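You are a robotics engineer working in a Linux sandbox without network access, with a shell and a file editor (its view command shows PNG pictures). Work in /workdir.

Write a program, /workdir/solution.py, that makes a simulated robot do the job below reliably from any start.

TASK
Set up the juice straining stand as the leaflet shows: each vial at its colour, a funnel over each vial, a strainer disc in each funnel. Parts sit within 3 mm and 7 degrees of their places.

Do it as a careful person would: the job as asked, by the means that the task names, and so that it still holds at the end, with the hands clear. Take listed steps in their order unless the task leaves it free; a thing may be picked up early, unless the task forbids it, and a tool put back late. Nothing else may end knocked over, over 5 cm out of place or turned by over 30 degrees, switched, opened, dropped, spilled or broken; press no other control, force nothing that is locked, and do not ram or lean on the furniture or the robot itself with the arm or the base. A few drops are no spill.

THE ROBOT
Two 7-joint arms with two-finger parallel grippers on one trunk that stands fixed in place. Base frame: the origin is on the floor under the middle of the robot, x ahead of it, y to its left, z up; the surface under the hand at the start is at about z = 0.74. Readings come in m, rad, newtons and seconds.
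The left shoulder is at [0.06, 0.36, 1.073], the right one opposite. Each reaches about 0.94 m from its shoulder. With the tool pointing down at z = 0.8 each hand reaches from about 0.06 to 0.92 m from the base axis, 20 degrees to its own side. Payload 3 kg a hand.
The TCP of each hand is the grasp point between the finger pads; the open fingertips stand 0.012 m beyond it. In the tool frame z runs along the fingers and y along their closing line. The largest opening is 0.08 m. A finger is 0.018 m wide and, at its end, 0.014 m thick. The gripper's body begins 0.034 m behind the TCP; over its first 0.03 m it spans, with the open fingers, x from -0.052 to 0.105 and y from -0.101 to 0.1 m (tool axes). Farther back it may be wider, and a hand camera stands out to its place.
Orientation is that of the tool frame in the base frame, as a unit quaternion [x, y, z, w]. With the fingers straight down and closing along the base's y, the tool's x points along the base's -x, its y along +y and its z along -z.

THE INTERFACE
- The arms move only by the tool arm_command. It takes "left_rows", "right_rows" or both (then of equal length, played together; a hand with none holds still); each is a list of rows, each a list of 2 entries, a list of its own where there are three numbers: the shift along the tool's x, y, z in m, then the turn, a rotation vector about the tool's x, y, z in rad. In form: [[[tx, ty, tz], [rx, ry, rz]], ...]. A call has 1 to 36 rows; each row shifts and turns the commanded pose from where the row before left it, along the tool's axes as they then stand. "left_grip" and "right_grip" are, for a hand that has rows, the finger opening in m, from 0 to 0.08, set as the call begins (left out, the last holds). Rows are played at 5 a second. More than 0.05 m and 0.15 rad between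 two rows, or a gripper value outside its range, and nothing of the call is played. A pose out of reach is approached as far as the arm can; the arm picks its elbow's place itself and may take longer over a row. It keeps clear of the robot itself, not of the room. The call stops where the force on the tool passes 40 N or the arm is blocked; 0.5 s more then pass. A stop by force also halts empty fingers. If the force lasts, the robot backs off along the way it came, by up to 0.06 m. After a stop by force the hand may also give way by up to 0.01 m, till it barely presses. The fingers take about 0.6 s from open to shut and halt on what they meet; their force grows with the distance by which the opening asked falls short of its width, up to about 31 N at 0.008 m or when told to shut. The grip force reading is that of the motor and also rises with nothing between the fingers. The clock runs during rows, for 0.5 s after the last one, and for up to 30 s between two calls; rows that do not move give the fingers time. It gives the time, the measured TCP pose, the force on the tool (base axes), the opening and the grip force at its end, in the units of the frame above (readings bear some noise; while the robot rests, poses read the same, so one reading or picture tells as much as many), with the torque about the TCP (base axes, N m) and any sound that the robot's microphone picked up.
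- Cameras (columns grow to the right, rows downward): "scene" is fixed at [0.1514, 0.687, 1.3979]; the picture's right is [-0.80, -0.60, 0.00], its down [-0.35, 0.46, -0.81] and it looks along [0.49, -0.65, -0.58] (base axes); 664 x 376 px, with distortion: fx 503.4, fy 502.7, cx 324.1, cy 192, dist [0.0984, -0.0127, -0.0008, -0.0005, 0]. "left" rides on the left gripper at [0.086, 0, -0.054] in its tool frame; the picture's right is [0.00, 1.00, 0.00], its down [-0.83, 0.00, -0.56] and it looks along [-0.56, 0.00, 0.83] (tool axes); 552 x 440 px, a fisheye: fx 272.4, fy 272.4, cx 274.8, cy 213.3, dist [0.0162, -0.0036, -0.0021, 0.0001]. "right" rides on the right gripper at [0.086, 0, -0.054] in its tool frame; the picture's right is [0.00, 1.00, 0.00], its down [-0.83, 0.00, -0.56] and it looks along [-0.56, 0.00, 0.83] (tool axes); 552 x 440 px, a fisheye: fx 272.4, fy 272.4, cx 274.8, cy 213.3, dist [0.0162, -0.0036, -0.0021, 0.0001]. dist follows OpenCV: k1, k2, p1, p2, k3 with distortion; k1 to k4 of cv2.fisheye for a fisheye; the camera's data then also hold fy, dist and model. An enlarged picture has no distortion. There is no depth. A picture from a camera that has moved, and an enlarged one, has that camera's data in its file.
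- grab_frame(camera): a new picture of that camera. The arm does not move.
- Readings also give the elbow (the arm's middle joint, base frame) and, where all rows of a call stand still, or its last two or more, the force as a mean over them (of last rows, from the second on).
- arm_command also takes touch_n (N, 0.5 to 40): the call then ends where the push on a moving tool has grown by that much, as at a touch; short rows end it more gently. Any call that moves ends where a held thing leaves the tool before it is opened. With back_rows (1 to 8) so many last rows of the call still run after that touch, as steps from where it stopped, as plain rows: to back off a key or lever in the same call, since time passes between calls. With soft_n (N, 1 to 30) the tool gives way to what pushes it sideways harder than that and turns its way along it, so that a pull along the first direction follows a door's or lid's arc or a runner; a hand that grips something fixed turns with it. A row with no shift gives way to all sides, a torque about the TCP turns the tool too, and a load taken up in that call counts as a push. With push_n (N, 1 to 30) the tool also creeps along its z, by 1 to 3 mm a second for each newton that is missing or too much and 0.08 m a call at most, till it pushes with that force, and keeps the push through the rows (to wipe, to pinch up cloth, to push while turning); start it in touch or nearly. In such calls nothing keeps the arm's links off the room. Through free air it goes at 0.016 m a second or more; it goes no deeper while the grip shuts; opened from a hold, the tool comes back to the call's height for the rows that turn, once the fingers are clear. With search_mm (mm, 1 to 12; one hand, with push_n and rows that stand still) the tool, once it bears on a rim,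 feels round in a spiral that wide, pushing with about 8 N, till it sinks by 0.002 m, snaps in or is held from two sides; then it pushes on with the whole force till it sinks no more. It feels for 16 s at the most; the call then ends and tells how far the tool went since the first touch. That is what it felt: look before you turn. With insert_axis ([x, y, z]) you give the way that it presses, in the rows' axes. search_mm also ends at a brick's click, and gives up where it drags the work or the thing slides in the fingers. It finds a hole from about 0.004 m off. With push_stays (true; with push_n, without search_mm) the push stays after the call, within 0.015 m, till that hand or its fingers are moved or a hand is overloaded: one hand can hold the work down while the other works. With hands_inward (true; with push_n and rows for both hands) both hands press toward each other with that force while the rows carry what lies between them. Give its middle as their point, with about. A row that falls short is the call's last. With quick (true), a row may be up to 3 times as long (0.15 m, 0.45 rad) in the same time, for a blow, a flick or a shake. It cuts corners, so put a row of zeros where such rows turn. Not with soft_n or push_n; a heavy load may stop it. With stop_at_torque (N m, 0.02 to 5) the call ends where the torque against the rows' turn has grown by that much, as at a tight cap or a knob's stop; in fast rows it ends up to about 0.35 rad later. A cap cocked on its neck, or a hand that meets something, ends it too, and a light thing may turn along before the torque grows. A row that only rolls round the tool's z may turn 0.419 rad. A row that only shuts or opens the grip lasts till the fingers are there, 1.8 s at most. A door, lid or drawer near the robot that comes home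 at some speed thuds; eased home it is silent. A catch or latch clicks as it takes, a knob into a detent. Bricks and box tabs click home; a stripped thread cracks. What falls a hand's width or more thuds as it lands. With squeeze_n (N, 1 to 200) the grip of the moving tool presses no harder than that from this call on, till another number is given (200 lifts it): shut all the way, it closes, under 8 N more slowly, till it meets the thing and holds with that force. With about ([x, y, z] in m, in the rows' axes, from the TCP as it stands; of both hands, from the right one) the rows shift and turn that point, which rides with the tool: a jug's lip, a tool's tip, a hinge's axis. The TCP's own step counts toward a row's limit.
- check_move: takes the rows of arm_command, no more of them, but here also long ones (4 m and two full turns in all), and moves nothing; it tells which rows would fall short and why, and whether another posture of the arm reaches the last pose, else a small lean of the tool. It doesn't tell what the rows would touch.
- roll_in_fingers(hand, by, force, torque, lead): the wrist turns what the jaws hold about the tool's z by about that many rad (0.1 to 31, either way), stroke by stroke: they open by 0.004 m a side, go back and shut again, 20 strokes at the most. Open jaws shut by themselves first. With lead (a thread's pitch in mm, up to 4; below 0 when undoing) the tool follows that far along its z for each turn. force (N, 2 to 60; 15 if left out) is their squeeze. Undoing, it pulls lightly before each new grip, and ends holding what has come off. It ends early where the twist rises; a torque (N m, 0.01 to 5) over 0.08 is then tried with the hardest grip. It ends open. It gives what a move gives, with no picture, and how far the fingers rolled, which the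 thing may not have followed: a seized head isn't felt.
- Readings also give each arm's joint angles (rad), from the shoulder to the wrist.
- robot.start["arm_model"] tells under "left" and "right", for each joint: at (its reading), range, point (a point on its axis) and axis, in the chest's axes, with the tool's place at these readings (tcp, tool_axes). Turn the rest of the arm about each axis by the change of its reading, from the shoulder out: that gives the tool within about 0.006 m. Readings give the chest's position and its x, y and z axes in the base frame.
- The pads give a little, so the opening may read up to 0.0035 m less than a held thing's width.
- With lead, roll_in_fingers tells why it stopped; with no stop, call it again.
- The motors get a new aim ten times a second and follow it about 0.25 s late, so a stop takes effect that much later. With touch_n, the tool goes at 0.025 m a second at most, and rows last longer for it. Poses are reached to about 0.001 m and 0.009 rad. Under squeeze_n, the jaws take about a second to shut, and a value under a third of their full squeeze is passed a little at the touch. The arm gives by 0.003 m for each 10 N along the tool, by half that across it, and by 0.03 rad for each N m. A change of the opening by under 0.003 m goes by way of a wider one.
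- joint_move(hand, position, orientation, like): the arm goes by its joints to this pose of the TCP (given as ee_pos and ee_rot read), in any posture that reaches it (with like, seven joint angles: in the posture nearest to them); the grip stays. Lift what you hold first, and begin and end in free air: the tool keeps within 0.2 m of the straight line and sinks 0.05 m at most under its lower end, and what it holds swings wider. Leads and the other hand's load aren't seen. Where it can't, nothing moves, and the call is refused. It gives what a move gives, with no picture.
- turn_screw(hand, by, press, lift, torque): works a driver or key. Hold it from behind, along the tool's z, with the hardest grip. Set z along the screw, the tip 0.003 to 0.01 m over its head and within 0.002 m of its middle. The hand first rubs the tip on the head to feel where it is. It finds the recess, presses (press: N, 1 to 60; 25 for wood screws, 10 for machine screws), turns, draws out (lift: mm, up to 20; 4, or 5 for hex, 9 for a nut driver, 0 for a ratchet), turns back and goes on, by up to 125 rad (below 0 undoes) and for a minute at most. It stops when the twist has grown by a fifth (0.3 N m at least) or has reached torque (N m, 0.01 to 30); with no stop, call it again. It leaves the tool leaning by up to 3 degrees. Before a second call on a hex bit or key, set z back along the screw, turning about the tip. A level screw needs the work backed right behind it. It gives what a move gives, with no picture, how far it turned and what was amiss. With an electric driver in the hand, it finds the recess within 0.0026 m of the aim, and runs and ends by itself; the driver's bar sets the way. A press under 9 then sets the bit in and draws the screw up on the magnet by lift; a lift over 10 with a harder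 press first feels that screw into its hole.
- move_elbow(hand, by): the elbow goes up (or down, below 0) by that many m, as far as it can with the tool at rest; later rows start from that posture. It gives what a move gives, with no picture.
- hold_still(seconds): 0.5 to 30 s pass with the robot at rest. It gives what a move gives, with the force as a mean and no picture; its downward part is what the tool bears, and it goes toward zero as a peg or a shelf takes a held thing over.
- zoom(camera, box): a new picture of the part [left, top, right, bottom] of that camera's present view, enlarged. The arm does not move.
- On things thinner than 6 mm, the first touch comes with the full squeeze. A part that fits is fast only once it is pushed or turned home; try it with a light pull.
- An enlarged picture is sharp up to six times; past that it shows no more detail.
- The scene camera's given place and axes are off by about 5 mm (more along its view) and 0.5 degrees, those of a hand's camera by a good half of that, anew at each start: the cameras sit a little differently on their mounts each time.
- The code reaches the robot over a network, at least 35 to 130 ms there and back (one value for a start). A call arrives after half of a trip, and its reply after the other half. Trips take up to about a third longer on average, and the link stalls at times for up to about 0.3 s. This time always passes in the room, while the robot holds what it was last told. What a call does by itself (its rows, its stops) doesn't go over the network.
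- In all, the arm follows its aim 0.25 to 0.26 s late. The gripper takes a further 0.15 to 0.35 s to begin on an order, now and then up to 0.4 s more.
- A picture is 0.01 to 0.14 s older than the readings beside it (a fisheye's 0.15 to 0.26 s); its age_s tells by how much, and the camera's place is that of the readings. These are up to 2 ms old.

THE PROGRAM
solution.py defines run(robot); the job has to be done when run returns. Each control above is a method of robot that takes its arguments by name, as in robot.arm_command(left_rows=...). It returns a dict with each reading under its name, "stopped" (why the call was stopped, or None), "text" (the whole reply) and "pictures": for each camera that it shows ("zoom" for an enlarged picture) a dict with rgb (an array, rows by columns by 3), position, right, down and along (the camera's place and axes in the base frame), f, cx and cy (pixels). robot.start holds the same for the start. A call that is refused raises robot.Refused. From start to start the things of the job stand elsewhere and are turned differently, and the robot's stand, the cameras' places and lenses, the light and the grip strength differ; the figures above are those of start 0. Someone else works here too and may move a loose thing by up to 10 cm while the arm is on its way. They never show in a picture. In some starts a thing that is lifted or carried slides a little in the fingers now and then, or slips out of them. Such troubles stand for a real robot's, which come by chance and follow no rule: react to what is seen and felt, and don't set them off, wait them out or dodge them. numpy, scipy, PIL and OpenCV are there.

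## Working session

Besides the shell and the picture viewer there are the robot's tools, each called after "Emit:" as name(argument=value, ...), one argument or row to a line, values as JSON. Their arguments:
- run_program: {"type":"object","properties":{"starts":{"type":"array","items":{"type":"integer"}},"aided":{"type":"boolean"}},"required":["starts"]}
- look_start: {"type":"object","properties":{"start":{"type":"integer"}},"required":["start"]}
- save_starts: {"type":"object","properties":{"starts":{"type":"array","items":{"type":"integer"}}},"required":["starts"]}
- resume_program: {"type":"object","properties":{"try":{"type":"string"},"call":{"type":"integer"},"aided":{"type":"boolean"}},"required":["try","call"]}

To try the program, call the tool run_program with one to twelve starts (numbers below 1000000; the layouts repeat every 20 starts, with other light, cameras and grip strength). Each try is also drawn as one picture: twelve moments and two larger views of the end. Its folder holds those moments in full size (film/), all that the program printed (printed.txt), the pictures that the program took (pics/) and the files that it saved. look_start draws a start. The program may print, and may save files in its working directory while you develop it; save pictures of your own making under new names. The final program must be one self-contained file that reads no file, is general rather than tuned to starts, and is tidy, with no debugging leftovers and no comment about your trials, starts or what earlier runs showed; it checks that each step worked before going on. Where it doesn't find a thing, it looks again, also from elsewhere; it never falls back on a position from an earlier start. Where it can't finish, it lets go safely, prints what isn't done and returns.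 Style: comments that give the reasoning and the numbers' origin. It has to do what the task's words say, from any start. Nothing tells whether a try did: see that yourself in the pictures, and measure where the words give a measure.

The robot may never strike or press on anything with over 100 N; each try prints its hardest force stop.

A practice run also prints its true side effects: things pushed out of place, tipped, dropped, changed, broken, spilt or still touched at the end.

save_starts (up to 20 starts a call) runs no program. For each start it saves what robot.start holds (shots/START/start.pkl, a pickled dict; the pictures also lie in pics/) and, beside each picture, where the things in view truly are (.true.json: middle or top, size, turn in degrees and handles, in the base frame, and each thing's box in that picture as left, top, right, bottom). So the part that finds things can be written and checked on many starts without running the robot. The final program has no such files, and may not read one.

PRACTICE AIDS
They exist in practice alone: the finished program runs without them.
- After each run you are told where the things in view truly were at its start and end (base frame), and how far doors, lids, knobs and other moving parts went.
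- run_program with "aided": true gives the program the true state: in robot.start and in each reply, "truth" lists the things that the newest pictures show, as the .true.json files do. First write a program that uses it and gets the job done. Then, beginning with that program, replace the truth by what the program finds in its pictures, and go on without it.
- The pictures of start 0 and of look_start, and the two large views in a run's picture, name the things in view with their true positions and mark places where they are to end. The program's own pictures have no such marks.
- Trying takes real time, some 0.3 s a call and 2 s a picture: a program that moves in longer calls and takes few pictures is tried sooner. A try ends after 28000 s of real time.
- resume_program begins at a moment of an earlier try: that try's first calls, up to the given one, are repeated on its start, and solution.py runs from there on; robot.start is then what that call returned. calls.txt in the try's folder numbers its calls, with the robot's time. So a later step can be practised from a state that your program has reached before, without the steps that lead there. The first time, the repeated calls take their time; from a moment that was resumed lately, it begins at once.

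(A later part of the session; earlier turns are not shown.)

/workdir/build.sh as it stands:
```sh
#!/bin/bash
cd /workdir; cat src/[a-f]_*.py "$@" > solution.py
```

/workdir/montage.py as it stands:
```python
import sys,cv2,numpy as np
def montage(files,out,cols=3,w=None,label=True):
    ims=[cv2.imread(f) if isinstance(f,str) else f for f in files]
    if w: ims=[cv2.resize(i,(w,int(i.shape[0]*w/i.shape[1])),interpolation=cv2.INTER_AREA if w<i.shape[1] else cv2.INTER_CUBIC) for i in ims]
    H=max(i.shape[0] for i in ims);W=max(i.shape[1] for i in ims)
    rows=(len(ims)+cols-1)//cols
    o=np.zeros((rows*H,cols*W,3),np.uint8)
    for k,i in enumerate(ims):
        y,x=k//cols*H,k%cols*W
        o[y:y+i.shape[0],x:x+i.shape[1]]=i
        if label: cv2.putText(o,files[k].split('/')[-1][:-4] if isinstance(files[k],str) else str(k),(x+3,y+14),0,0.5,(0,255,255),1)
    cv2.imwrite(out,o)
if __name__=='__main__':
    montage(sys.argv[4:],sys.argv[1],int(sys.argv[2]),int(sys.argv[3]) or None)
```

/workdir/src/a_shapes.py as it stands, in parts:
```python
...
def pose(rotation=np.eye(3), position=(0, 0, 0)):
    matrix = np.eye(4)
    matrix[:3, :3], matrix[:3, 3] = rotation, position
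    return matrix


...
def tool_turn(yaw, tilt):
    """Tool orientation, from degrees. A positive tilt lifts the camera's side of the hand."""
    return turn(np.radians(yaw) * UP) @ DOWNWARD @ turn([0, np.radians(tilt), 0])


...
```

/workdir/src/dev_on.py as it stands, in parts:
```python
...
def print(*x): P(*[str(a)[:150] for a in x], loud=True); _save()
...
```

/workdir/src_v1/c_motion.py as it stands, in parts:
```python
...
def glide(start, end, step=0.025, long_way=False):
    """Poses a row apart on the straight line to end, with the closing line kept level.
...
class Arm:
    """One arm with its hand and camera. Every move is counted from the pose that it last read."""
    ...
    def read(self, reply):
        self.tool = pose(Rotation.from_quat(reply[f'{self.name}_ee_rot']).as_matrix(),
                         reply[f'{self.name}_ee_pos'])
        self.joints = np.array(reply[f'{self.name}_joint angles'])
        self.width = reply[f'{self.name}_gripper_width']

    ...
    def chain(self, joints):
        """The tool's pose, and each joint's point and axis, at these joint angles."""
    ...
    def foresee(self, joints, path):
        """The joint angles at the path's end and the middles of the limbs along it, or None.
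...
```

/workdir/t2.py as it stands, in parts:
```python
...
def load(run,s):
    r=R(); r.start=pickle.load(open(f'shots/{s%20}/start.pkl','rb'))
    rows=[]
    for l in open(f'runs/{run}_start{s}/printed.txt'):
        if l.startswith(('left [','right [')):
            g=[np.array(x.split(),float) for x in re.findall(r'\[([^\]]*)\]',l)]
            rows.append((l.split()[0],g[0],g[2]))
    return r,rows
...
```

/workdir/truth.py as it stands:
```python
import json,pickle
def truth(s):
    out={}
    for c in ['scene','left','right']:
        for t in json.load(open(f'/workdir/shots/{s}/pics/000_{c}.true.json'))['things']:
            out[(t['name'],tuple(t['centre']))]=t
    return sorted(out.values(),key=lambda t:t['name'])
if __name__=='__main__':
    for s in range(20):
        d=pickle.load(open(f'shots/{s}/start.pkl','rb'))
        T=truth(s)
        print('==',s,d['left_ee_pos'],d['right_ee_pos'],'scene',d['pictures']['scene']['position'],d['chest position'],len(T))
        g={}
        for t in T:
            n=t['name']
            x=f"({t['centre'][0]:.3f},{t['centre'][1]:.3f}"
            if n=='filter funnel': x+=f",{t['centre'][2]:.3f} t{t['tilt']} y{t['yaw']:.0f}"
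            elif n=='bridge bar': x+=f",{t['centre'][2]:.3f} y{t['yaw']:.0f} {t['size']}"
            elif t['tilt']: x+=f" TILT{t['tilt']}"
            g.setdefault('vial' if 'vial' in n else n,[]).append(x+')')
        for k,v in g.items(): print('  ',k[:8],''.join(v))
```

Emit:
run_program(
  starts=[34,35,36,37,39,40],
)

```text
start 34: the program ran to its end; ended at 900 s after 446 calls; force stops 0; side effects: none; picture: runs/012_start34/film.png
truly, at the start (base frame, m): pillar middle [0.399, 0.36, 0.786], turned -115.0 degrees; pillar middle [0.393, 0.451, 0.786], turned -117.0 degrees; bridge bar middle [0.364, 0.128, 0.746], turned -85.0 degrees; red vial middle [0.493, 0.388, 0.771], turned -6.0 degrees; filter funnel middle [0.51, -0.164, 0.778], turned -90.0 degrees; strainer disc middle [0.428, -0.124, 0.762], turned -85.0 degrees; yellow vial middle [0.614, 0.245, 0.771], turned 13.0 degrees; filter funnel middle [0.444, -0.289, 0.768], turned 33.0 degrees; strainer disc middle [0.416, -0.204, 0.762], turned -78.0 degrees; green vial middle [0.558, 0.45, 0.771], turned 13.0 degrees; filter funnel middle [0.416, -0.401, 0.768], turned 72.0 degrees; strainer disc middle [0.379, -0.316, 0.762], turned 86.0 degrees; blue vial middle [0.522, 0.334, 0.771], turned 153.0 degrees; filter funnel middle [0.57, -0.192, 0.778], turned -90.0 degrees; strainer disc middle [0.355, -0.186, 0.762], turned -5.0 degrees; purple vial middle [0.703, 0.375, 0.771], turned -158.0 degrees
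truly, at the end (base frame, m): pillar middle [0.509, 0.257, 0.794], turned -115.0 degrees; pillar middle [0.509, -0.058, 0.794], turned -117.0 degrees; bridge bar middle [0.509, 0.1, 0.83], turned -90.0 degrees; red vial middle [0.509, 0.212, 0.779], turned -6.0 degrees; filter funnel middle [0.509, 0.211, 0.836], turned -90.0 degrees; strainer disc middle [0.509, 0.155, 0.862], turned -84.0 degrees; yellow vial middle [0.509, 0.155, 0.779], turned 13.0 degrees; filter funnel middle [0.509, -0.012, 0.836], turned 63.0 degrees; strainer disc middle [0.509, 0.212, 0.862], turned -77.0 degrees; green vial middle [0.508, 0.099, 0.779], turned 13.0 degrees; filter funnel middle [0.508, 0.044, 0.836], turned 42.0 degrees; strainer disc middle [0.507, 0.044, 0.862], turned 85.0 degrees; blue vial middle [0.508, 0.043, 0.779], turned 152.0 degrees; filter funnel middle [0.509, 0.155, 0.836], turned -90.0 degrees; strainer disc middle [0.507, 0.101, 0.862], turned -5.0 degrees; purple vial middle [0.51, -0.013, 0.779], turned -158.0 degrees
468 Taking stock: the right hand did not arrive: stopped in row 24 (right hand): the arm was blocked; the commanded pose is now the measured one.
900 The stand is set up.
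900 end real 1654

start 35: the program ran to its end; ended at 736 s after 358 calls; force stops 0; side effects: none; picture: runs/012_start35/film.png
truly, at the start (base frame, m): pillar middle [0.525, 0.338, 0.786], turned -89.0 degrees; pillar middle [0.674, 0.341, 0.786], turned -53.0 degrees; bridge bar middle [0.524, 0.08, 0.746], turned -92.0 degrees; red vial middle [0.648, 0.403, 0.771], turned 29.0 degrees; filter funnel middle [0.66, -0.164, 0.778], turned -90.0 degrees; strainer disc middle [0.59, -0.126, 0.762], turned -91.0 degrees; yellow vial middle [0.766, 0.188, 0.771], turned 100.0 degrees; filter funnel middle [0.66, -0.22, 0.778], turned -90.0 degrees; strainer disc middle [0.596, -0.202, 0.762], turned 67.0 degrees; green vial middle [0.647, 0.473, 0.771], turned -107.0 degrees; filter funnel middle [0.66, -0.276, 0.778], turned -90.0 degrees; strainer disc middle [0.652, -0.414, 0.762], turned -145.0 degrees; blue vial middle [0.523, 0.287, 0.771], turned 103.0 degrees; filter funnel middle [0.72, -0.192, 0.778], turned -90.0 degrees; strainer disc middle [0.527, -0.183, 0.762], turned -103.0 degrees; purple vial middle [0.893, 0.251, 0.771], turned 69.0 degrees
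truly, at the end (base frame, m): pillar middle [0.659, -0.058, 0.794], turned -90.0 degrees; pillar middle [0.659, 0.258, 0.794], turned -53.0 degrees; bridge bar middle [0.658, 0.099, 0.83], turned -90.0 degrees; red vial middle [0.66, 0.212, 0.779], turned 29.0 degrees; filter funnel middle [0.658, 0.21, 0.836], turned -90.0 degrees; strainer disc middle [0.658, 0.209, 0.862], turned -92.0 degrees; yellow vial middle [0.659, 0.156, 0.779], turned 100.0 degrees; filter funnel middle [0.658, 0.043, 0.836], turned -88.0 degrees; strainer disc middle [0.657, 0.043, 0.862], turned 70.0 degrees; green vial middle [0.658, 0.1, 0.779], turned -106.0 degrees; filter funnel middle [0.657, 0.155, 0.836], turned -91.0 degrees; strainer disc middle [0.657, -0.011, 0.862], turned -145.0 degrees; blue vial middle [0.659, 0.044, 0.779], turned 103.0 degrees; filter funnel middle [0.657, 0.098, 0.836], turned -91.0 degrees; strainer disc middle [0.658, 0.154, 0.862], turned -103.0 degrees; purple vial middle [0.659, -0.012, 0.779], turned 39.0 degrees
736 The stand is set up.
736 end real 1345

start 36: the program ran to its end; ended at 791 s after 377 calls; force stops 0; side effects: none; picture: runs/012_start36/film.png
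truly, at the start (base frame, m): pillar middle [0.518, 0.311, 0.786], turned -126.0 degrees; pillar middle [0.485, 0.368, 0.786], turned -91.0 degrees; bridge bar middle [0.458, 0.057, 0.746], turned -90.0 degrees; red vial middle [0.663, 0.362, 0.771], turned 168.0 degrees; filter funnel middle [0.61, -0.164, 0.778], turned -90.0 degrees; strainer disc middle [0.556, -0.114, 0.762], turned -86.0 degrees; yellow vial middle [0.709, 0.252, 0.771], turned 52.0 degrees; filter funnel middle [0.61, -0.22, 0.778], turned -90.0 degrees; strainer disc middle [0.505, -0.227, 0.762], turned -55.0 degrees; green vial middle [0.663, 0.48, 0.771], turned -101.0 degrees; filter funnel middle [0.65, -0.375, 0.761], turned 178.0 degrees; strainer disc middle [0.561, -0.323, 0.762], turned 134.0 degrees; blue vial middle [0.585, 0.396, 0.771], turned -164.0 degrees; filter funnel middle [0.758, -0.163, 0.768], turned -76.0 degrees; strainer disc middle [0.471, -0.169, 0.762], turned -95.0 degrees; purple vial middle [0.798, 0.392, 0.771], turned 114.0 degrees
truly, at the end (base frame, m): pillar middle [0.61, -0.058, 0.794], turned -126.0 degrees; pillar middle [0.609, 0.258, 0.794], turned -92.0 degrees; bridge bar middle [0.608, 0.1, 0.83], turned -90.0 degrees; red vial middle [0.608, 0.212, 0.779], turned 167.0 degrees; filter funnel middle [0.608, 0.155, 0.836], turned -90.0 degrees; strainer disc middle [0.608, 0.155, 0.862], turned -72.0 degrees; yellow vial middle [0.609, 0.155, 0.779], turned 52.0 degrees; filter funnel middle [0.608, 0.043, 0.836], turned -88.0 degrees; strainer disc middle [0.608, 0.043, 0.862], turned -54.0 degrees; green vial middle [0.61, 0.1, 0.779], turned -101.0 degrees; filter funnel middle [0.607, 0.212, 0.836], turned -36.0 degrees; strainer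 disc middle [0.607, -0.013, 0.862], turned 134.0 degrees; blue vial middle [0.609, 0.043, 0.779], turned -164.0 degrees; filter funnel middle [0.608, 0.1, 0.836], turned -76.0 degrees; strainer disc middle [0.607, 0.212, 0.862], turned -95.0 degrees; purple vial middle [0.608, -0.011, 0.779], turned 99.0 degrees
85 identify funnel [ 0.65  -0.376  0.76 ] lean 88 hd -92 -> funnel [ 0.649 -0.375  0.762] lean 91 hd -91 0.64 [12, 13, 14] 6s
791 The stand is set up.
791 end real 1444

start 37: the program ran to its end; ended at 810 s after 386 calls; force stops 0; side effects: none; picture: runs/012_start37/film.png
truly, at the start (base frame, m): pillar middle [0.441, 0.277, 0.786], turned -116.0 degrees; pillar middle [0.489, 0.233, 0.786], turned -89.0 degrees; bridge bar middle [0.458, 0.03, 0.746], turned -92.0 degrees; red vial middle [0.526, 0.348, 0.771], turned -86.0 degrees; filter funnel middle [0.56, -0.214, 0.778], turned -90.0 degrees; strainer disc middle [0.426, -0.217, 0.762], turned -106.0 degrees; yellow vial middle [0.677, 0.211, 0.771], turned 59.0 degrees; filter funnel middle [0.56, -0.27, 0.778], turned -90.0 degrees; strainer disc middle [0.496, -0.254, 0.762], turned -117.0 degrees; green vial middle [0.452, 0.366, 0.771], turned 153.0 degrees; filter funnel middle [0.56, -0.326, 0.778], turned -90.0 degrees; strainer disc middle [0.474, -0.341, 0.762], turned -101.0 degrees; blue vial middle [0.585, 0.342, 0.771], turned -74.0 degrees; filter funnel middle [0.673, -0.14, 0.768], turned -123.0 degrees; strainer disc middle [0.37, -0.07, 0.762], turned 48.0 degrees; purple vial middle [0.669, 0.275, 0.771], turned 104.0 degrees
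truly, at the end (base frame, m): pillar middle [0.559, -0.109, 0.794], turned -116.0 degrees; pillar middle [0.559, 0.208, 0.794], turned -88.0 degrees; bridge bar middle [0.559, 0.049, 0.83], turned -90.0 degrees; red vial middle [0.559, 0.161, 0.779], turned -86.0 degrees; filter funnel middle [0.558, 0.161, 0.836], turned -99.0 degrees; strainer disc middle [0.558, 0.107, 0.862], turned -106.0 degrees; yellow vial middle [0.559, 0.105, 0.779], turned 44.0 degrees; filter funnel middle [0.558, -0.007, 0.836], turned -90.0 degrees; strainer disc middle [0.557, 0.049, 0.862], turned -117.0 degrees; green vial middle [0.56, 0.049, 0.779], turned 167.0 degrees; filter funnel middle [0.558, 0.106, 0.836], turned -89.0 degrees; strainer disc middle [0.556, -0.063, 0.862], turned -102.0 degrees; blue vial middle [0.558, -0.006, 0.779], turned -77.0 degrees; filter funnel middle [0.558, 0.049, 0.836], turned -124.0 degrees; strainer disc middle [0.558, 0.161, 0.862], turned 48.0 degrees; purple vial middle [0.56, -0.062, 0.779], turned 105.0 degrees
159 Taking stock: the left hand did not arrive: stopped in row 26 (left hand): the held thing left the tool; the commanded pose is now the measured one.
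810 The stand is set up.
810 end real 1387

start 39: the program ran to its end; ended at 847 s after 390 calls; force stops 0; side effects: none; picture: runs/012_start39/film.png
truly, at the start (base frame, m): pillar middle [0.584, 0.391, 0.786], turned -82.0 degrees; pillar middle [0.562, 0.437, 0.786], turned -97.0 degrees; bridge bar middle [0.535, 0.124, 0.746], turned -92.0 degrees; red vial middle [0.723, 0.348, 0.771], turned 62.0 degrees; filter funnel middle [0.642, -0.111, 0.761], turned 71.0 degrees; strainer disc middle [0.579, -0.11, 0.762], turned -91.0 degrees; yellow vial middle [0.767, 0.26, 0.771], turned -118.0 degrees; filter funnel middle [0.66, -0.22, 0.778], turned -90.0 degrees; strainer disc middle [0.576, -0.164, 0.762], turned 167.0 degrees; green vial middle [0.639, 0.474, 0.771], turned 134.0 degrees; filter funnel middle [0.66, -0.276, 0.778], turned -90.0 degrees; strainer disc middle [0.624, -0.388, 0.762], turned -9.0 degrees; blue vial middle [0.658, 0.351, 0.771], turned 88.0 degrees; filter funnel middle [0.865, -0.179, 0.768], turned -175.0 degrees; strainer disc middle [0.511, -0.143, 0.762], turned -148.0 degrees; purple vial middle [0.678, 0.419, 0.771], turned 156.0 degrees
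truly, at the end (base frame, m): pillar middle [0.659, 0.258, 0.794], turned -82.0 degrees; pillar middle [0.659, -0.059, 0.794], turned -97.0 degrees; bridge bar middle [0.659, 0.099, 0.83], turned -90.0 degrees; red vial middle [0.658, 0.212, 0.779], turned 61.0 degrees; filter funnel middle [0.659, 0.21, 0.836], turned 75.0 degrees; strainer disc middle [0.659, 0.21, 0.862], turned -92.0 degrees; yellow vial middle [0.659, 0.156, 0.779], turned -118.0 degrees; filter funnel middle [0.658, 0.098, 0.836], turned -91.0 degrees; strainer disc middle [0.656, 0.042, 0.862], turned 166.0 degrees; green vial middle [0.659, 0.1, 0.779], turned 134.0 degrees; filter funnel middle [0.658, 0.154, 0.836], turned -92.0 degrees; strainer disc middle [0.657, -0.015, 0.862], turned -10.0 degrees; blue vial middle [0.659, 0.044, 0.779], turned 90.0 degrees; filter funnel middle [0.657, -0.014, 0.836], turned -131.0 degrees; strainer disc middle [0.658, 0.154, 0.862], turned -147.0 degrees; purple vial middle [0.659, -0.011, 0.779], turned 157.0 degrees
95 identify funnel [ 0.644 -0.111  0.761] lean 47 hd 91 -> funnel [ 0.643 -0.111  0.761] lean 47 hd 91 0.73 [12, 13, 14] 14s
847 The stand is set up.
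847 end real 1533

start 40: the program ran to its end; ended at 847 s after 400 calls; force stops 0; side effects: none; picture: runs/012_start40/film.png
truly, at the start (base frame, m): pillar middle [0.596, 0.239, 0.786], turned -103.0 degrees; pillar middle [0.653, 0.388, 0.786], turned -118.0 degrees; bridge bar middle [0.842, 0.195, 0.746], turned -89.0 degrees; red vial middle [0.72, 0.383, 0.771], turned -176.0 degrees; filter funnel middle [0.713, -0.162, 0.761], turned 13.0 degrees; strainer disc middle [0.603, -0.134, 0.762], turned -91.0 degrees; yellow vial middle [0.696, 0.309, 0.771], turned -106.0 degrees; filter funnel middle [0.71, -0.27, 0.778], turned -90.0 degrees; strainer disc middle [0.539, -0.138, 0.762], turned -89.0 degrees; green vial middle [0.757, 0.45, 0.771], turned -66.0 degrees; filter funnel middle [0.74, -0.38, 0.768], turned 29.0 degrees; strainer disc middle [0.657, -0.44, 0.762], turned -2.0 degrees; blue vial middle [0.647, 0.261, 0.771], turned -93.0 degrees; filter funnel middle [0.77, -0.242, 0.778], turned -90.0 degrees; strainer disc middle [0.618, -0.205, 0.762], turned -41.0 degrees; purple vial middle [0.925, 0.346, 0.771], turned 89.0 degrees
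truly, at the end (base frame, m): pillar middle [0.709, 0.207, 0.794], turned -103.0 degrees; pillar middle [0.709, -0.108, 0.794], turned -103.0 degrees; bridge bar middle [0.71, 0.049, 0.83], turned -90.0 degrees; red vial middle [0.709, 0.162, 0.779], turned -177.0 degrees; filter funnel middle [0.71, 0.048, 0.836], turned 1.0 degrees; strainer disc middle [0.708, 0.104, 0.862], turned -91.0 degrees; yellow vial middle [0.708, 0.106, 0.779], turned -106.0 degrees; filter funnel middle [0.709, 0.16, 0.836], turned -105.0 degrees; strainer disc middle [0.71, 0.16, 0.862], turned -88.0 degrees; green vial middle [0.709, 0.049, 0.779], turned -66.0 degrees; filter funnel middle [0.711, -0.008, 0.836], turned 29.0 degrees; strainer disc middle [0.708, -0.064, 0.862], turned -3.0 degrees; blue vial middle [0.708, -0.006, 0.779], turned -93.0 degrees; filter funnel middle [0.709, 0.104, 0.836], turned -91.0 degrees; strainer disc middle [0.71, -0.008, 0.862], turned -42.0 degrees; purple vial middle [0.708, -0.062, 0.779], turned 44.0 degrees
93 identify funnel [ 0.712 -0.161  0.763] lean 50 hd 93 -> funnel [ 0.712 -0.161  0.762] lean 47 hd 93 0.78 [12, 13, 14] 14s
847 The stand is set up.
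847 end real 1458
```

```bash
cd /workdir; sed -n '/plan bar/,$p' runs/012_start39/dbg.txt | grep -v "feel 6\|feel 4" | cut -c1-170; python - <<'E'
import json,glob
print(open(glob.glob('shots/19/pics/*scene*.true.json')[0]).read()[:500])
E
grep -n -B6 -A8 STOP runs/012_start34/dbg.txt | cut -c1-200
```

```text
 359.8 plan bar [0.536 0.125 0.752] lean 0 hd 64 left gap 8 -92/-0>-90/-0 to [0.66  0.1   0.836] draw (0.0 0.0 0.0) 1s
 365.0 refit vial [0.661 0.1   0.779] lean 0 hd 59 (2.3 0.3 -0.0) sc 0.85 sh 0.76 True [39] placed
 374.5   held view 40 sc 0.83 slip (-1.3 0.3 0.1) [-0.4 -0.1 -0.3] w 0.0439
 384.4   feel 3 (-0.5 -1.2 4.5) 1mr F [0.0, -0.1, -2.4] w 0.0439 stopped in row 16 (left hand):
 387.7 placed bar (-0.1 -1.2 0.0) view 41
 387.7 plan funnel [ 0.658 -0.164  0.778] lean 0 hd -98 left gap 10 121/20>120/20 to [0.66  0.211 0.808] draw (0.0 0.0 0.0) 19s
 423.1   held view 43 sc 0.83 slip (0.3 0.4 -0.1) [ 0.  -0.3  0. ] w 0.0418
 434.4   feel 3 (0.1 -0.2 4.8) 7mr F [-0.3, -0.1, 0.2] w 0.0418 stopped in row 23 (left hand):
 441.0 placed funnel (0.6 0.0 0.0) view 44
 458.1 plan funnel [ 0.66  -0.276  0.778] lean 0 hd 7 right gap 12 60/-10>60/-10 to [0.659 0.155 0.808] draw (0.0 0.0 0.0) 23s
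 476.5   held view 46 sc 0.67 slip (0.0 0.3 0.1) [ 0.  -0.5 -0. ] w 0.0415
 485.4   feel 3 (0.9 1.0 4.1) 7mr F [-0.2, -0.2, 0.4] w 0.0415 stopped in row 24 (right hand)
 492.2 placed funnel (-0.9 -0.8 0.0) view 47
 492.2 plan funnel [ 0.661 -0.22   0.778] lean 0 hd -3 right gap 12 60/-10>60/-10 to [0.66  0.1   0.808] draw (0.0 0.0 0.0) 9s
 513.8   held view 49 sc 0.71 slip (-0.1 0.3 0.3) [ 0.2 -0.3 -0. ] w 0.0413
 525.9   feel 3 (1.0 0.5 3.6) 1mr F [0.3, 0.2, 0.3] w 0.0413 stopped in row 26 (right hand)
 532.8 placed funnel (0.0 -0.7 0.0) view 50
 532.8 plan funnel [ 0.771 -0.289  0.768] lean 0 hd -179 right gap 12 -0/-0>60/0 to [0.659 0.044 0.808] draw (0.0 0.0 0.0) 7s
 554.2   held view 52 sc 0.75 slip (0.5 0.4 0.1) [ 0.  -0.1 -0. ] w 0.0415
 565.8   feel 3 (-0.1 1.4 3.6) 1mr F [0.1, 0.2, 0.3] w 0.0415 stopped in row 24 (right hand)
 572.5 placed funnel (-0.8 -0.8 0.0) view 53
 572.5 plan funnel [ 0.866 -0.178  0.768] lean 0 hd -132 right gap 12 15/-20>60/-20 to [ 0.659 -0.012  0.808] draw (0.0 0.0 0.0) 4s
 590.5   held view 55 sc 0.65 slip (0.5 0.4 -0.6) [ 1.5  1.1 -0.6] w 0.0418
 602.6   feel 3 (-1.3 -0.1 4.2) 3mr F [0.5, -0.3, -0.2] w 0.0418 stopped in row 26 (right hand)
 609.2 placed funnel (0.0 -0.4 0.0) view 56
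 626.0 plan disc [ 0.58  -0.109  0.763] lean 0 hd -19 left gap 12 -0/0>-0/0 to [0.662 0.211 0.839] draw (0.0 0.0 0.0) 26s
 636.1 refit vial [0.662 0.106 0.779] lean 0 hd 60 (0.7 5.9 0.0) sc 0.75 sh 0.64 True [57] placed
 636.1 refit vial [0.662 0.048 0.779] lean 0 hd 60 (2.6 3.5 0.0) sc 0.83 sh 0.64 True [57] placed
 647.1   held view 58 sc 0.82 slip (1.3 0.6 0.3) [ 0.4 -1.7  0. ] w 0.0119
 658.3   feel 3 (1.3 0.0 5.0) 5mr F [-0.1, -0.3, 0.7] w 0.0119 stopped in row 21 (left hand):
 665.0 placed disc (0.3 0.6 -0.0) view 59
 665.0 plan disc [ 0.512 -0.142  0.763] lean 0 hd -45 left gap 12 0/0>0/0 to [0.66  0.155 0.839] draw (0.0 0.0 0.0) 12s
 688.6   held view 61 sc 0.76 slip (0.8 0.5 -0.4) [ 0.1 -1.1 -0. ] w 0.012
 699.4   feel 3 (1.0 -1.0 5.5) 1mr F [0.2, 0.2, 0.3] w 0.012 stopped in row 20 (left hand):
 706.0 placed disc (-0.0 0.1 -0.0) view 62
 706.0 plan disc [ 0.504 -0.206  0.762] lean 0 hd 50 left gap 12 -0/0>-0/0 to [0.66  0.099 0.839] draw (0.0 0.0 0.0) 12s
 718.1 refit disc [ 0.626 -0.389  0.762] lean 0 hd 104 (2.6 -0.8 0.0) sc 0.74 sh 1.00 True [63] 
 729.1   held view 64 sc 0.77 slip (0.8 0.4 -1.0) [-0.  -0.2  0. ] w 0.0117
 739.9   feel 3 (-0.5 -0.3 5.8) 1mr F [-1.0, 0.0, 0.5] w 0.0117 stopped in row 20 (left hand):
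 746.6 placed disc (0.2 -0.0 -0.0) view 65
 746.6 plan disc [ 0.578 -0.163  0.763] lean 0 hd 2 left gap 12 0/0>-1/-0 to [0.659 0.042 0.839] draw (0.0 0.0 0.0) 7s
 755.2 refit vial [ 0.661 -0.008  0.779] lean 0 hd 66 (1.9 2.9 0.0) sc 0.82 sh 0.59 True [66] placed
 765.2   held view 67 sc 0.75 slip (0.9 0.3 0.5) [-0.  -1.7  0. ] w 0.0117
 776.2   feel 3 (-0.1 -0.2 4.9) 4mr F [-0.8, 0.1, 0.0] w 0.0117 stopped in row 22 (left hand):
 783.2 placed disc (-1.1 0.5 -0.0) view 68
 792.6 plan disc [ 0.625 -0.389  0.762] lean 0 hd 105 right gap 12 -0/-0>-0/-0 to [ 0.659 -0.013  0.839] draw (0.0 0.0 0.0) 11s
 810.2   held view 70 sc 0.73 slip (1.2 0.3 0.1) [ 0. -1. -0.] w 0.0116
 821.4   feel 3 (-0.7 -0.3 4.6) 7mr F [1.1, 0.3, 0.2] w 0.0116 stopped in row 21 (right hand)
 828.0 refit disc [ 0.658 -0.014  0.862] lean 0 hd -95 (-2.0 -0.5 -0.0) sc 0.58 sh 0.31 True [71] 
 828.0 placed disc (-0.9 -0.3 -0.0) view 71
 846.6 The stand is set up.
 846.6 end real 1533
{"time_s": 0.0, "things": [{"name": "pillar", "centre": [0.584, 0.391, 0.786], "size": [0.022, 0.022, 0.093], "yaw": -82.0, "tilt": 0, "foot_top_z": [0.74, 0.833], "box": [230, 286, 248, 329]}, {"name": "pillar", "centre": [0.562, 0.437, 0.786], "size": [0.022, 0.022, 0.093], "yaw": -97.0, "tilt": 0, "foot_top_z": [0.74, 0.833], "box": [217, 310, 236, 354]}, {"name": "bridge bar", "centre": [0.535, 0.124, 0.746], "size": [0.348, 0.044, 0.012], "yaw": -92.0, "tilt": 0, "foot_top_z": [0.74, 0.752]
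92- 430.8   feel 6 (-0.2 -0.9 0.3) 4mr F [-0.1, -1.1, 0.0] w 0.0532 
93- 438.2   held view 43 sc 0.73 slip (1.0 0.6 -0.4) [-0.2 -0.5 -0. ] w 0.0418
94- 441.1   feel 4 (0.1 0.5 0.6) 3mr F [-0.4, 0.1, 0.0] w 0.0418 
95- 450.2   feel 3 (1.2 -0.7 4.6) 3mr F [0.3, 0.8, 0.4] w 0.0418 stopped in row 24 (right hand)
96- 457.0 placed funnel (-0.6 0.9 0.0) view 44
97- 459.9 plan funnel [ 0.417 -0.4    0.768] lean 0 hd 73 right gap 12 60/0>60/0 to [0.509 0.044 0.808] draw (0.0 0.0 0.0) 8s
98: 468.3   STOP right [ 0.423 -0.371  0.958] stopped in row 24 (right hand): the arm was blocked; the commanded pose is now the measured one
99- 468.3 Taking stock: the right hand did not arrive: stopped in row 24 (right hand): the arm was blocked; the commanded pose is now the measured one.
100- 488.0 found; lack [] base [0.51   0.1008 0.761 ] rack True leaflet True real 930
101- 488.0 plan funnel [ 0.417 -0.4    0.768] lean 0 hd 81 right gap 12 -90/-0>-60/-0 to [0.51  0.045 0.808] draw (0.0 0.0 0.0) 6s
102- 499.8   feel 6 (-1.7 -1.7 -0.3) 7mr F [0.3, 0.4, -0.4] w 0.0539 
103- 514.4   held view 49 sc 0.75 slip (-1.2 0.6 -0.4) [0.3 0.1 0. ] w 0.0421
104- 517.1   feel 4 (-0.6 -0.8 0.1) 4mr F [-0.1, 0.5, -0.5] w 0.0421 
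105- 526.1   feel 3 (-0.6 0.5 4.1) 4mr F [-0.2, -0.5, 0.6] w 0.0421 stopped in row 23 (right hand)
106- 533.4 placed funnel (-0.4 0.1 0.0) view 50
```

View /workdir/runs/012_start39/film.png

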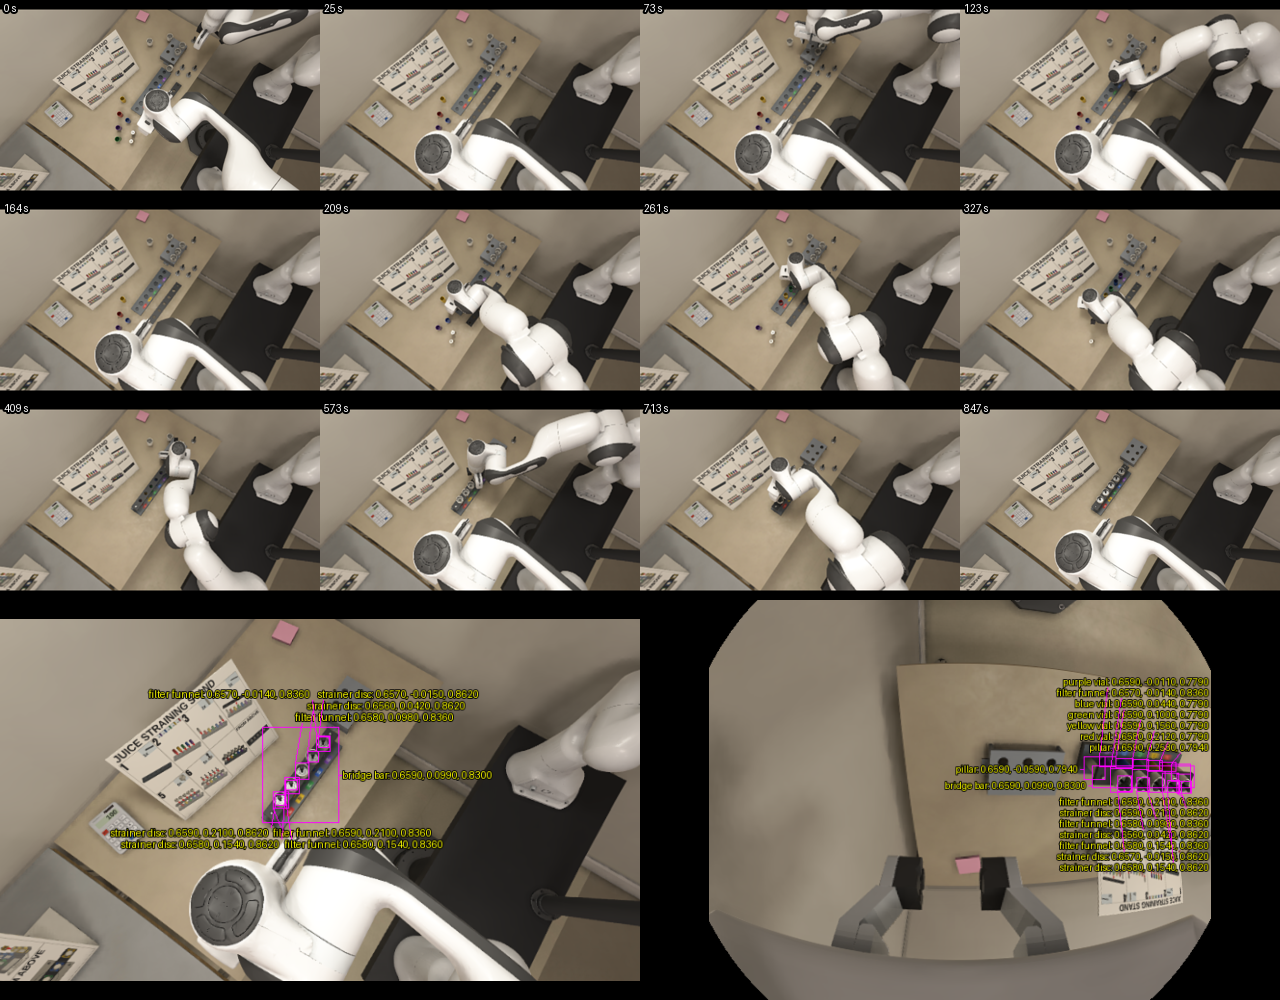

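```bash
cd /workdir; export OMP_NUM_THREADS=1 OPENBLAS_NUM_THREADS=1; ./build.sh; ls runs/012_start34/film; grep -n -A3 -B3 "468\.\|459\.9" runs/012_start34/calls.txt | head -30; cat > t16.py <<'E'
from devlib import *
log=pickle.load(open('runs/012_start34/log.pkl','rb'))
st=pickle.load(open('shots/14/start.pkl','rb'))
class R: start=st
A=Arm(R,'right')
print(A.limits)
for i in (42,43,44,45,46,47,48):
    e=log[i]; n,T,q=e['arms'][1]; _,p,_=A.chain(q); print(i,e['t'],T[:3,3],q,'elbow',p[3],'wrist',p[4])
E
python t16.py; sed -n '/arm_command/,+0p' runs/012_start34/calls.txt | head -2; grep -n "Taking stock" -B8 -A14 runs/012_start37/dbg.txt | cut -c1-160
```

```text
00_0s.png
01_26s.png
02_85s.png
03_109s.png
04_157s.png
05_199s.png
06_288s.png
07_359s.png
08_511s.png
09_641s.png
10_838s.png
11_900s.png
219-219 457.0 s arm_command
220-220 457.1 s grab_frame
221-221 457.5 s check_move
222:222 459.9 s arm_command
223-223 463.0 s check_move
224:224 468.3 s arm_command
225-225 470.0 s hold_still
226-226 470.2 s check_move
227-227 473.8 s arm_command
[[-2.862 -1.728 -2.862  0.105 -2.862 -0.576 -3.648]
 [ 2.862  1.728  2.862  3.037  2.862  3.124  2.077]]
42 426.8 [ 0.67  -0.238  0.842] [ 0.452  0.559 -0.265  1.937  0.236  0.674 -1.005] elbow [ 0.281 -0.277  1.299] wrist [ 0.582 -0.243  1.049]
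43 438.2 [0.508 0.1   0.91 ] [ 0.939  0.473 -0.154  1.852  0.099  0.82  -0.311] elbow [ 0.198 -0.193  1.317] wrist [0.443 0.04  1.117]
44 457.0 [0.508 0.102 0.907] [ 0.929  0.483 -0.14   1.838  0.086  0.834 -0.29 ] elbow [ 0.201 -0.191  1.315] wrist [0.444 0.043 1.115]
45 473.8 [ 0.359 -0.399  0.94 ] [ 0.157 -0.543 -0.335  2.941 -0.248  0.806  0.051] elbow [-0.031 -0.402  1.384] wrist [ 0.287 -0.404  1.153]
46 479.8 [ 0.514 -0.349  0.924] [ 0.494 -0.075 -0.461  2.621 -0.536  0.482 -1.777] elbow [ 0.122 -0.369  1.394] wrist [ 0.403 -0.35   1.12 ]
47 488.0 [ 0.415 -0.342  0.941] [ 0.206 -0.37  -0.194  2.838 -0.002  0.661  1.599] elbow [ 0.025 -0.383  1.397] wrist [ 0.327 -0.358  1.147]
48 495.8 [ 0.418 -0.399  0.838] [ 0.138  0.    -0.246  2.852  0.014  0.29   1.447] elbow [ 0.142 -0.369  1.389] wrist [ 0.33  -0.389  1.045]
1 4.3 s arm_command
2 7.3 s arm_command
27- 127.4   feel 6 (1.2 -0.9 0.6) 7mr F [0.5, -0.6, -0.3] w 0.0397 
28- 132.3   held view 16 sc 0.77 slip (-0.8 0.3 0.1) [ 0.5 -0.5  0. ] w 0.0272
29- 134.6   feel 4 (-1.1 -0.2 -0.1) 6mr F [-0.5, 0.2, 0.6] w 0.0272 
30- 139.0   feel 3 (0.1 -0.2 4.1) 4mr F [-0.5, -0.5, 0.2] w 0.0272 stopped in row 13 (left hand):
31- 142.6 placed vial (-0.2 -0.3 0.0) view 17
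32- 142.6 plan vial [0.585 0.342 0.771] lean 0 hd -167 left gap 12 -0/-0>0/0 to [ 0.559 -0.006  0.748] draw (0.0 0.0 0.0) 2s
33- 151.2   feel 6 (-0.2 0.3 -0.8) 6mr F [-0.5, 0.0, 0.7] w 0.0395 
34- 158.8   STOP left [ 0.558 -0.006  0.834] stopped in row 26 (left hand): the held thing left the tool; the commanded pose is now the measured one
35: 158.8 Taking stock: the left hand did not arrive: stopped in row 26 (left hand): the held thing left the tool; the commanded pose is now the measured one.
36- 177.3 refit vial [0.677 0.211 0.771] lean 0 hd -97 (-1.8 1.4 -0.0) sc 0.79 sh 1.00 True [20] 
37- 177.3 refit vial [0.668 0.277 0.771] lean 0 hd -47 (-1.5 2.0 -0.0) sc 0.87 sh 0.63 True [20] 
38- 177.3 refit funnel [ 0.681 -0.307  0.768] lean 0 hd -172 (-0.7 -2.5 0.0) sc 0.70 sh 0.67 True [20] 
39- 177.3 admit vial [ 0.558 -0.006  0.779] lean 0 hd 38 True hue -141 placed
40- 177.3 found; lack [] base [0.5585 0.0493 0.761 ] rack True leaflet True real 356
41- 177.3 plan vial [0.677 0.211 0.771] lean 0 hd -97 left gap 11 150/-0>135/-0 to [0.558 0.105 0.748] draw (0.0 0.0 0.0) 5s
42- 190.8   feel 6 (0.6 0.7 -0.1) 6mr F [0.1, -0.5, -0.5] w 0.0404 
43- 195.4   held view 23 sc 0.81 slip (0.7 0.3 -0.2) [ 0.7 -0.5 -0. ] w 0.0276
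44- 197.7   feel 4 (-1.4 -1.3 -0.1) 9mr F [-0.3, -0.7, 0.8] w 0.0276 
45- 204.7   feel 3 (0.0 -0.1 4.5) 5mr F [-0.3, 0.0, 0.7] w 0.0276 stopped in row 14 (left hand):
46- 208.1 placed vial (0.1 -0.7 0.0) view 24
47- 208.1 plan vial [0.667 0.276 0.771] lean 0 hd -49 left gap 12 135/-0>135/0 to [ 0.558 -0.063  0.748] draw (0.0 0.0 0.0) 2s
48- 216.4   feel 6 (0.2 -0.2 1.7) 3mr F [-0.2, 0.1, -0.7] w 0.0399 
49- 223.8   held view 26 sc 0.76 slip (0.6 0.3 -0.3) [ 0.4 -0.8  0. ] w 0.0274
```

```bash
cd /workdir; export OMP_NUM_THREADS=1 OPENBLAS_NUM_THREADS=1; cat >> t16.py <<'E'
n,T,q=log[44]['arms'][1]
a=pose(T[:3,:3],(*T[:2,3],.96)); 
for y in (-.3,-.34,-.371,-.40):
    b=pose(tool_turn(60,0),(.423,y,.958))
    A.limits=A.limits+[[-1],[1]]
    q2,L=A.foresee(q,glide(T,a)+glide(a,b)); _,p,_=A.chain(q2); print(y,q2,'pts',p[3:].round(3).tolist())
E
python t16.py | tail -4; ls runs/012_start34/pics | sed -n '88,100p'
```

```text
-0.3 [ 0.581 -0.403 -0.451  2.779 -0.254  0.746 -0.696] pts [[0.033, -0.42, 1.393], [0.34, -0.33, 1.165], [0.34, -0.33, 1.165], [0.423, -0.3, 1.058]]
-0.34 [ 0.518 -0.429 -0.504  2.79  -0.297  0.755 -0.774] pts [[0.023, -0.427, 1.391], [0.338, -0.364, 1.165], [0.338, -0.364, 1.165], [0.423, -0.34, 1.058]]
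-0.371 [ 0.473 -0.439 -0.547  2.789 -0.326  0.761 -0.838] pts [[0.017, -0.43, 1.389], [0.337, -0.389, 1.165], [0.337, -0.389, 1.165], [0.423, -0.371, 1.058]]
-0.4 [ 0.434 -0.442 -0.59   2.781 -0.35   0.766 -0.9  ] pts [[0.013, -0.432, 1.388], [0.336, -0.413, 1.165], [0.336, -0.413, 1.165], [0.423, -0.4, 1.058]]
240_right.png
246_right.json
246_right.png
258_right.json
258_right.png
266_right.json
266_right.png
270_right.json
270_right.png
273_right.json
273_right.png
276_right.json
276_right.png
```

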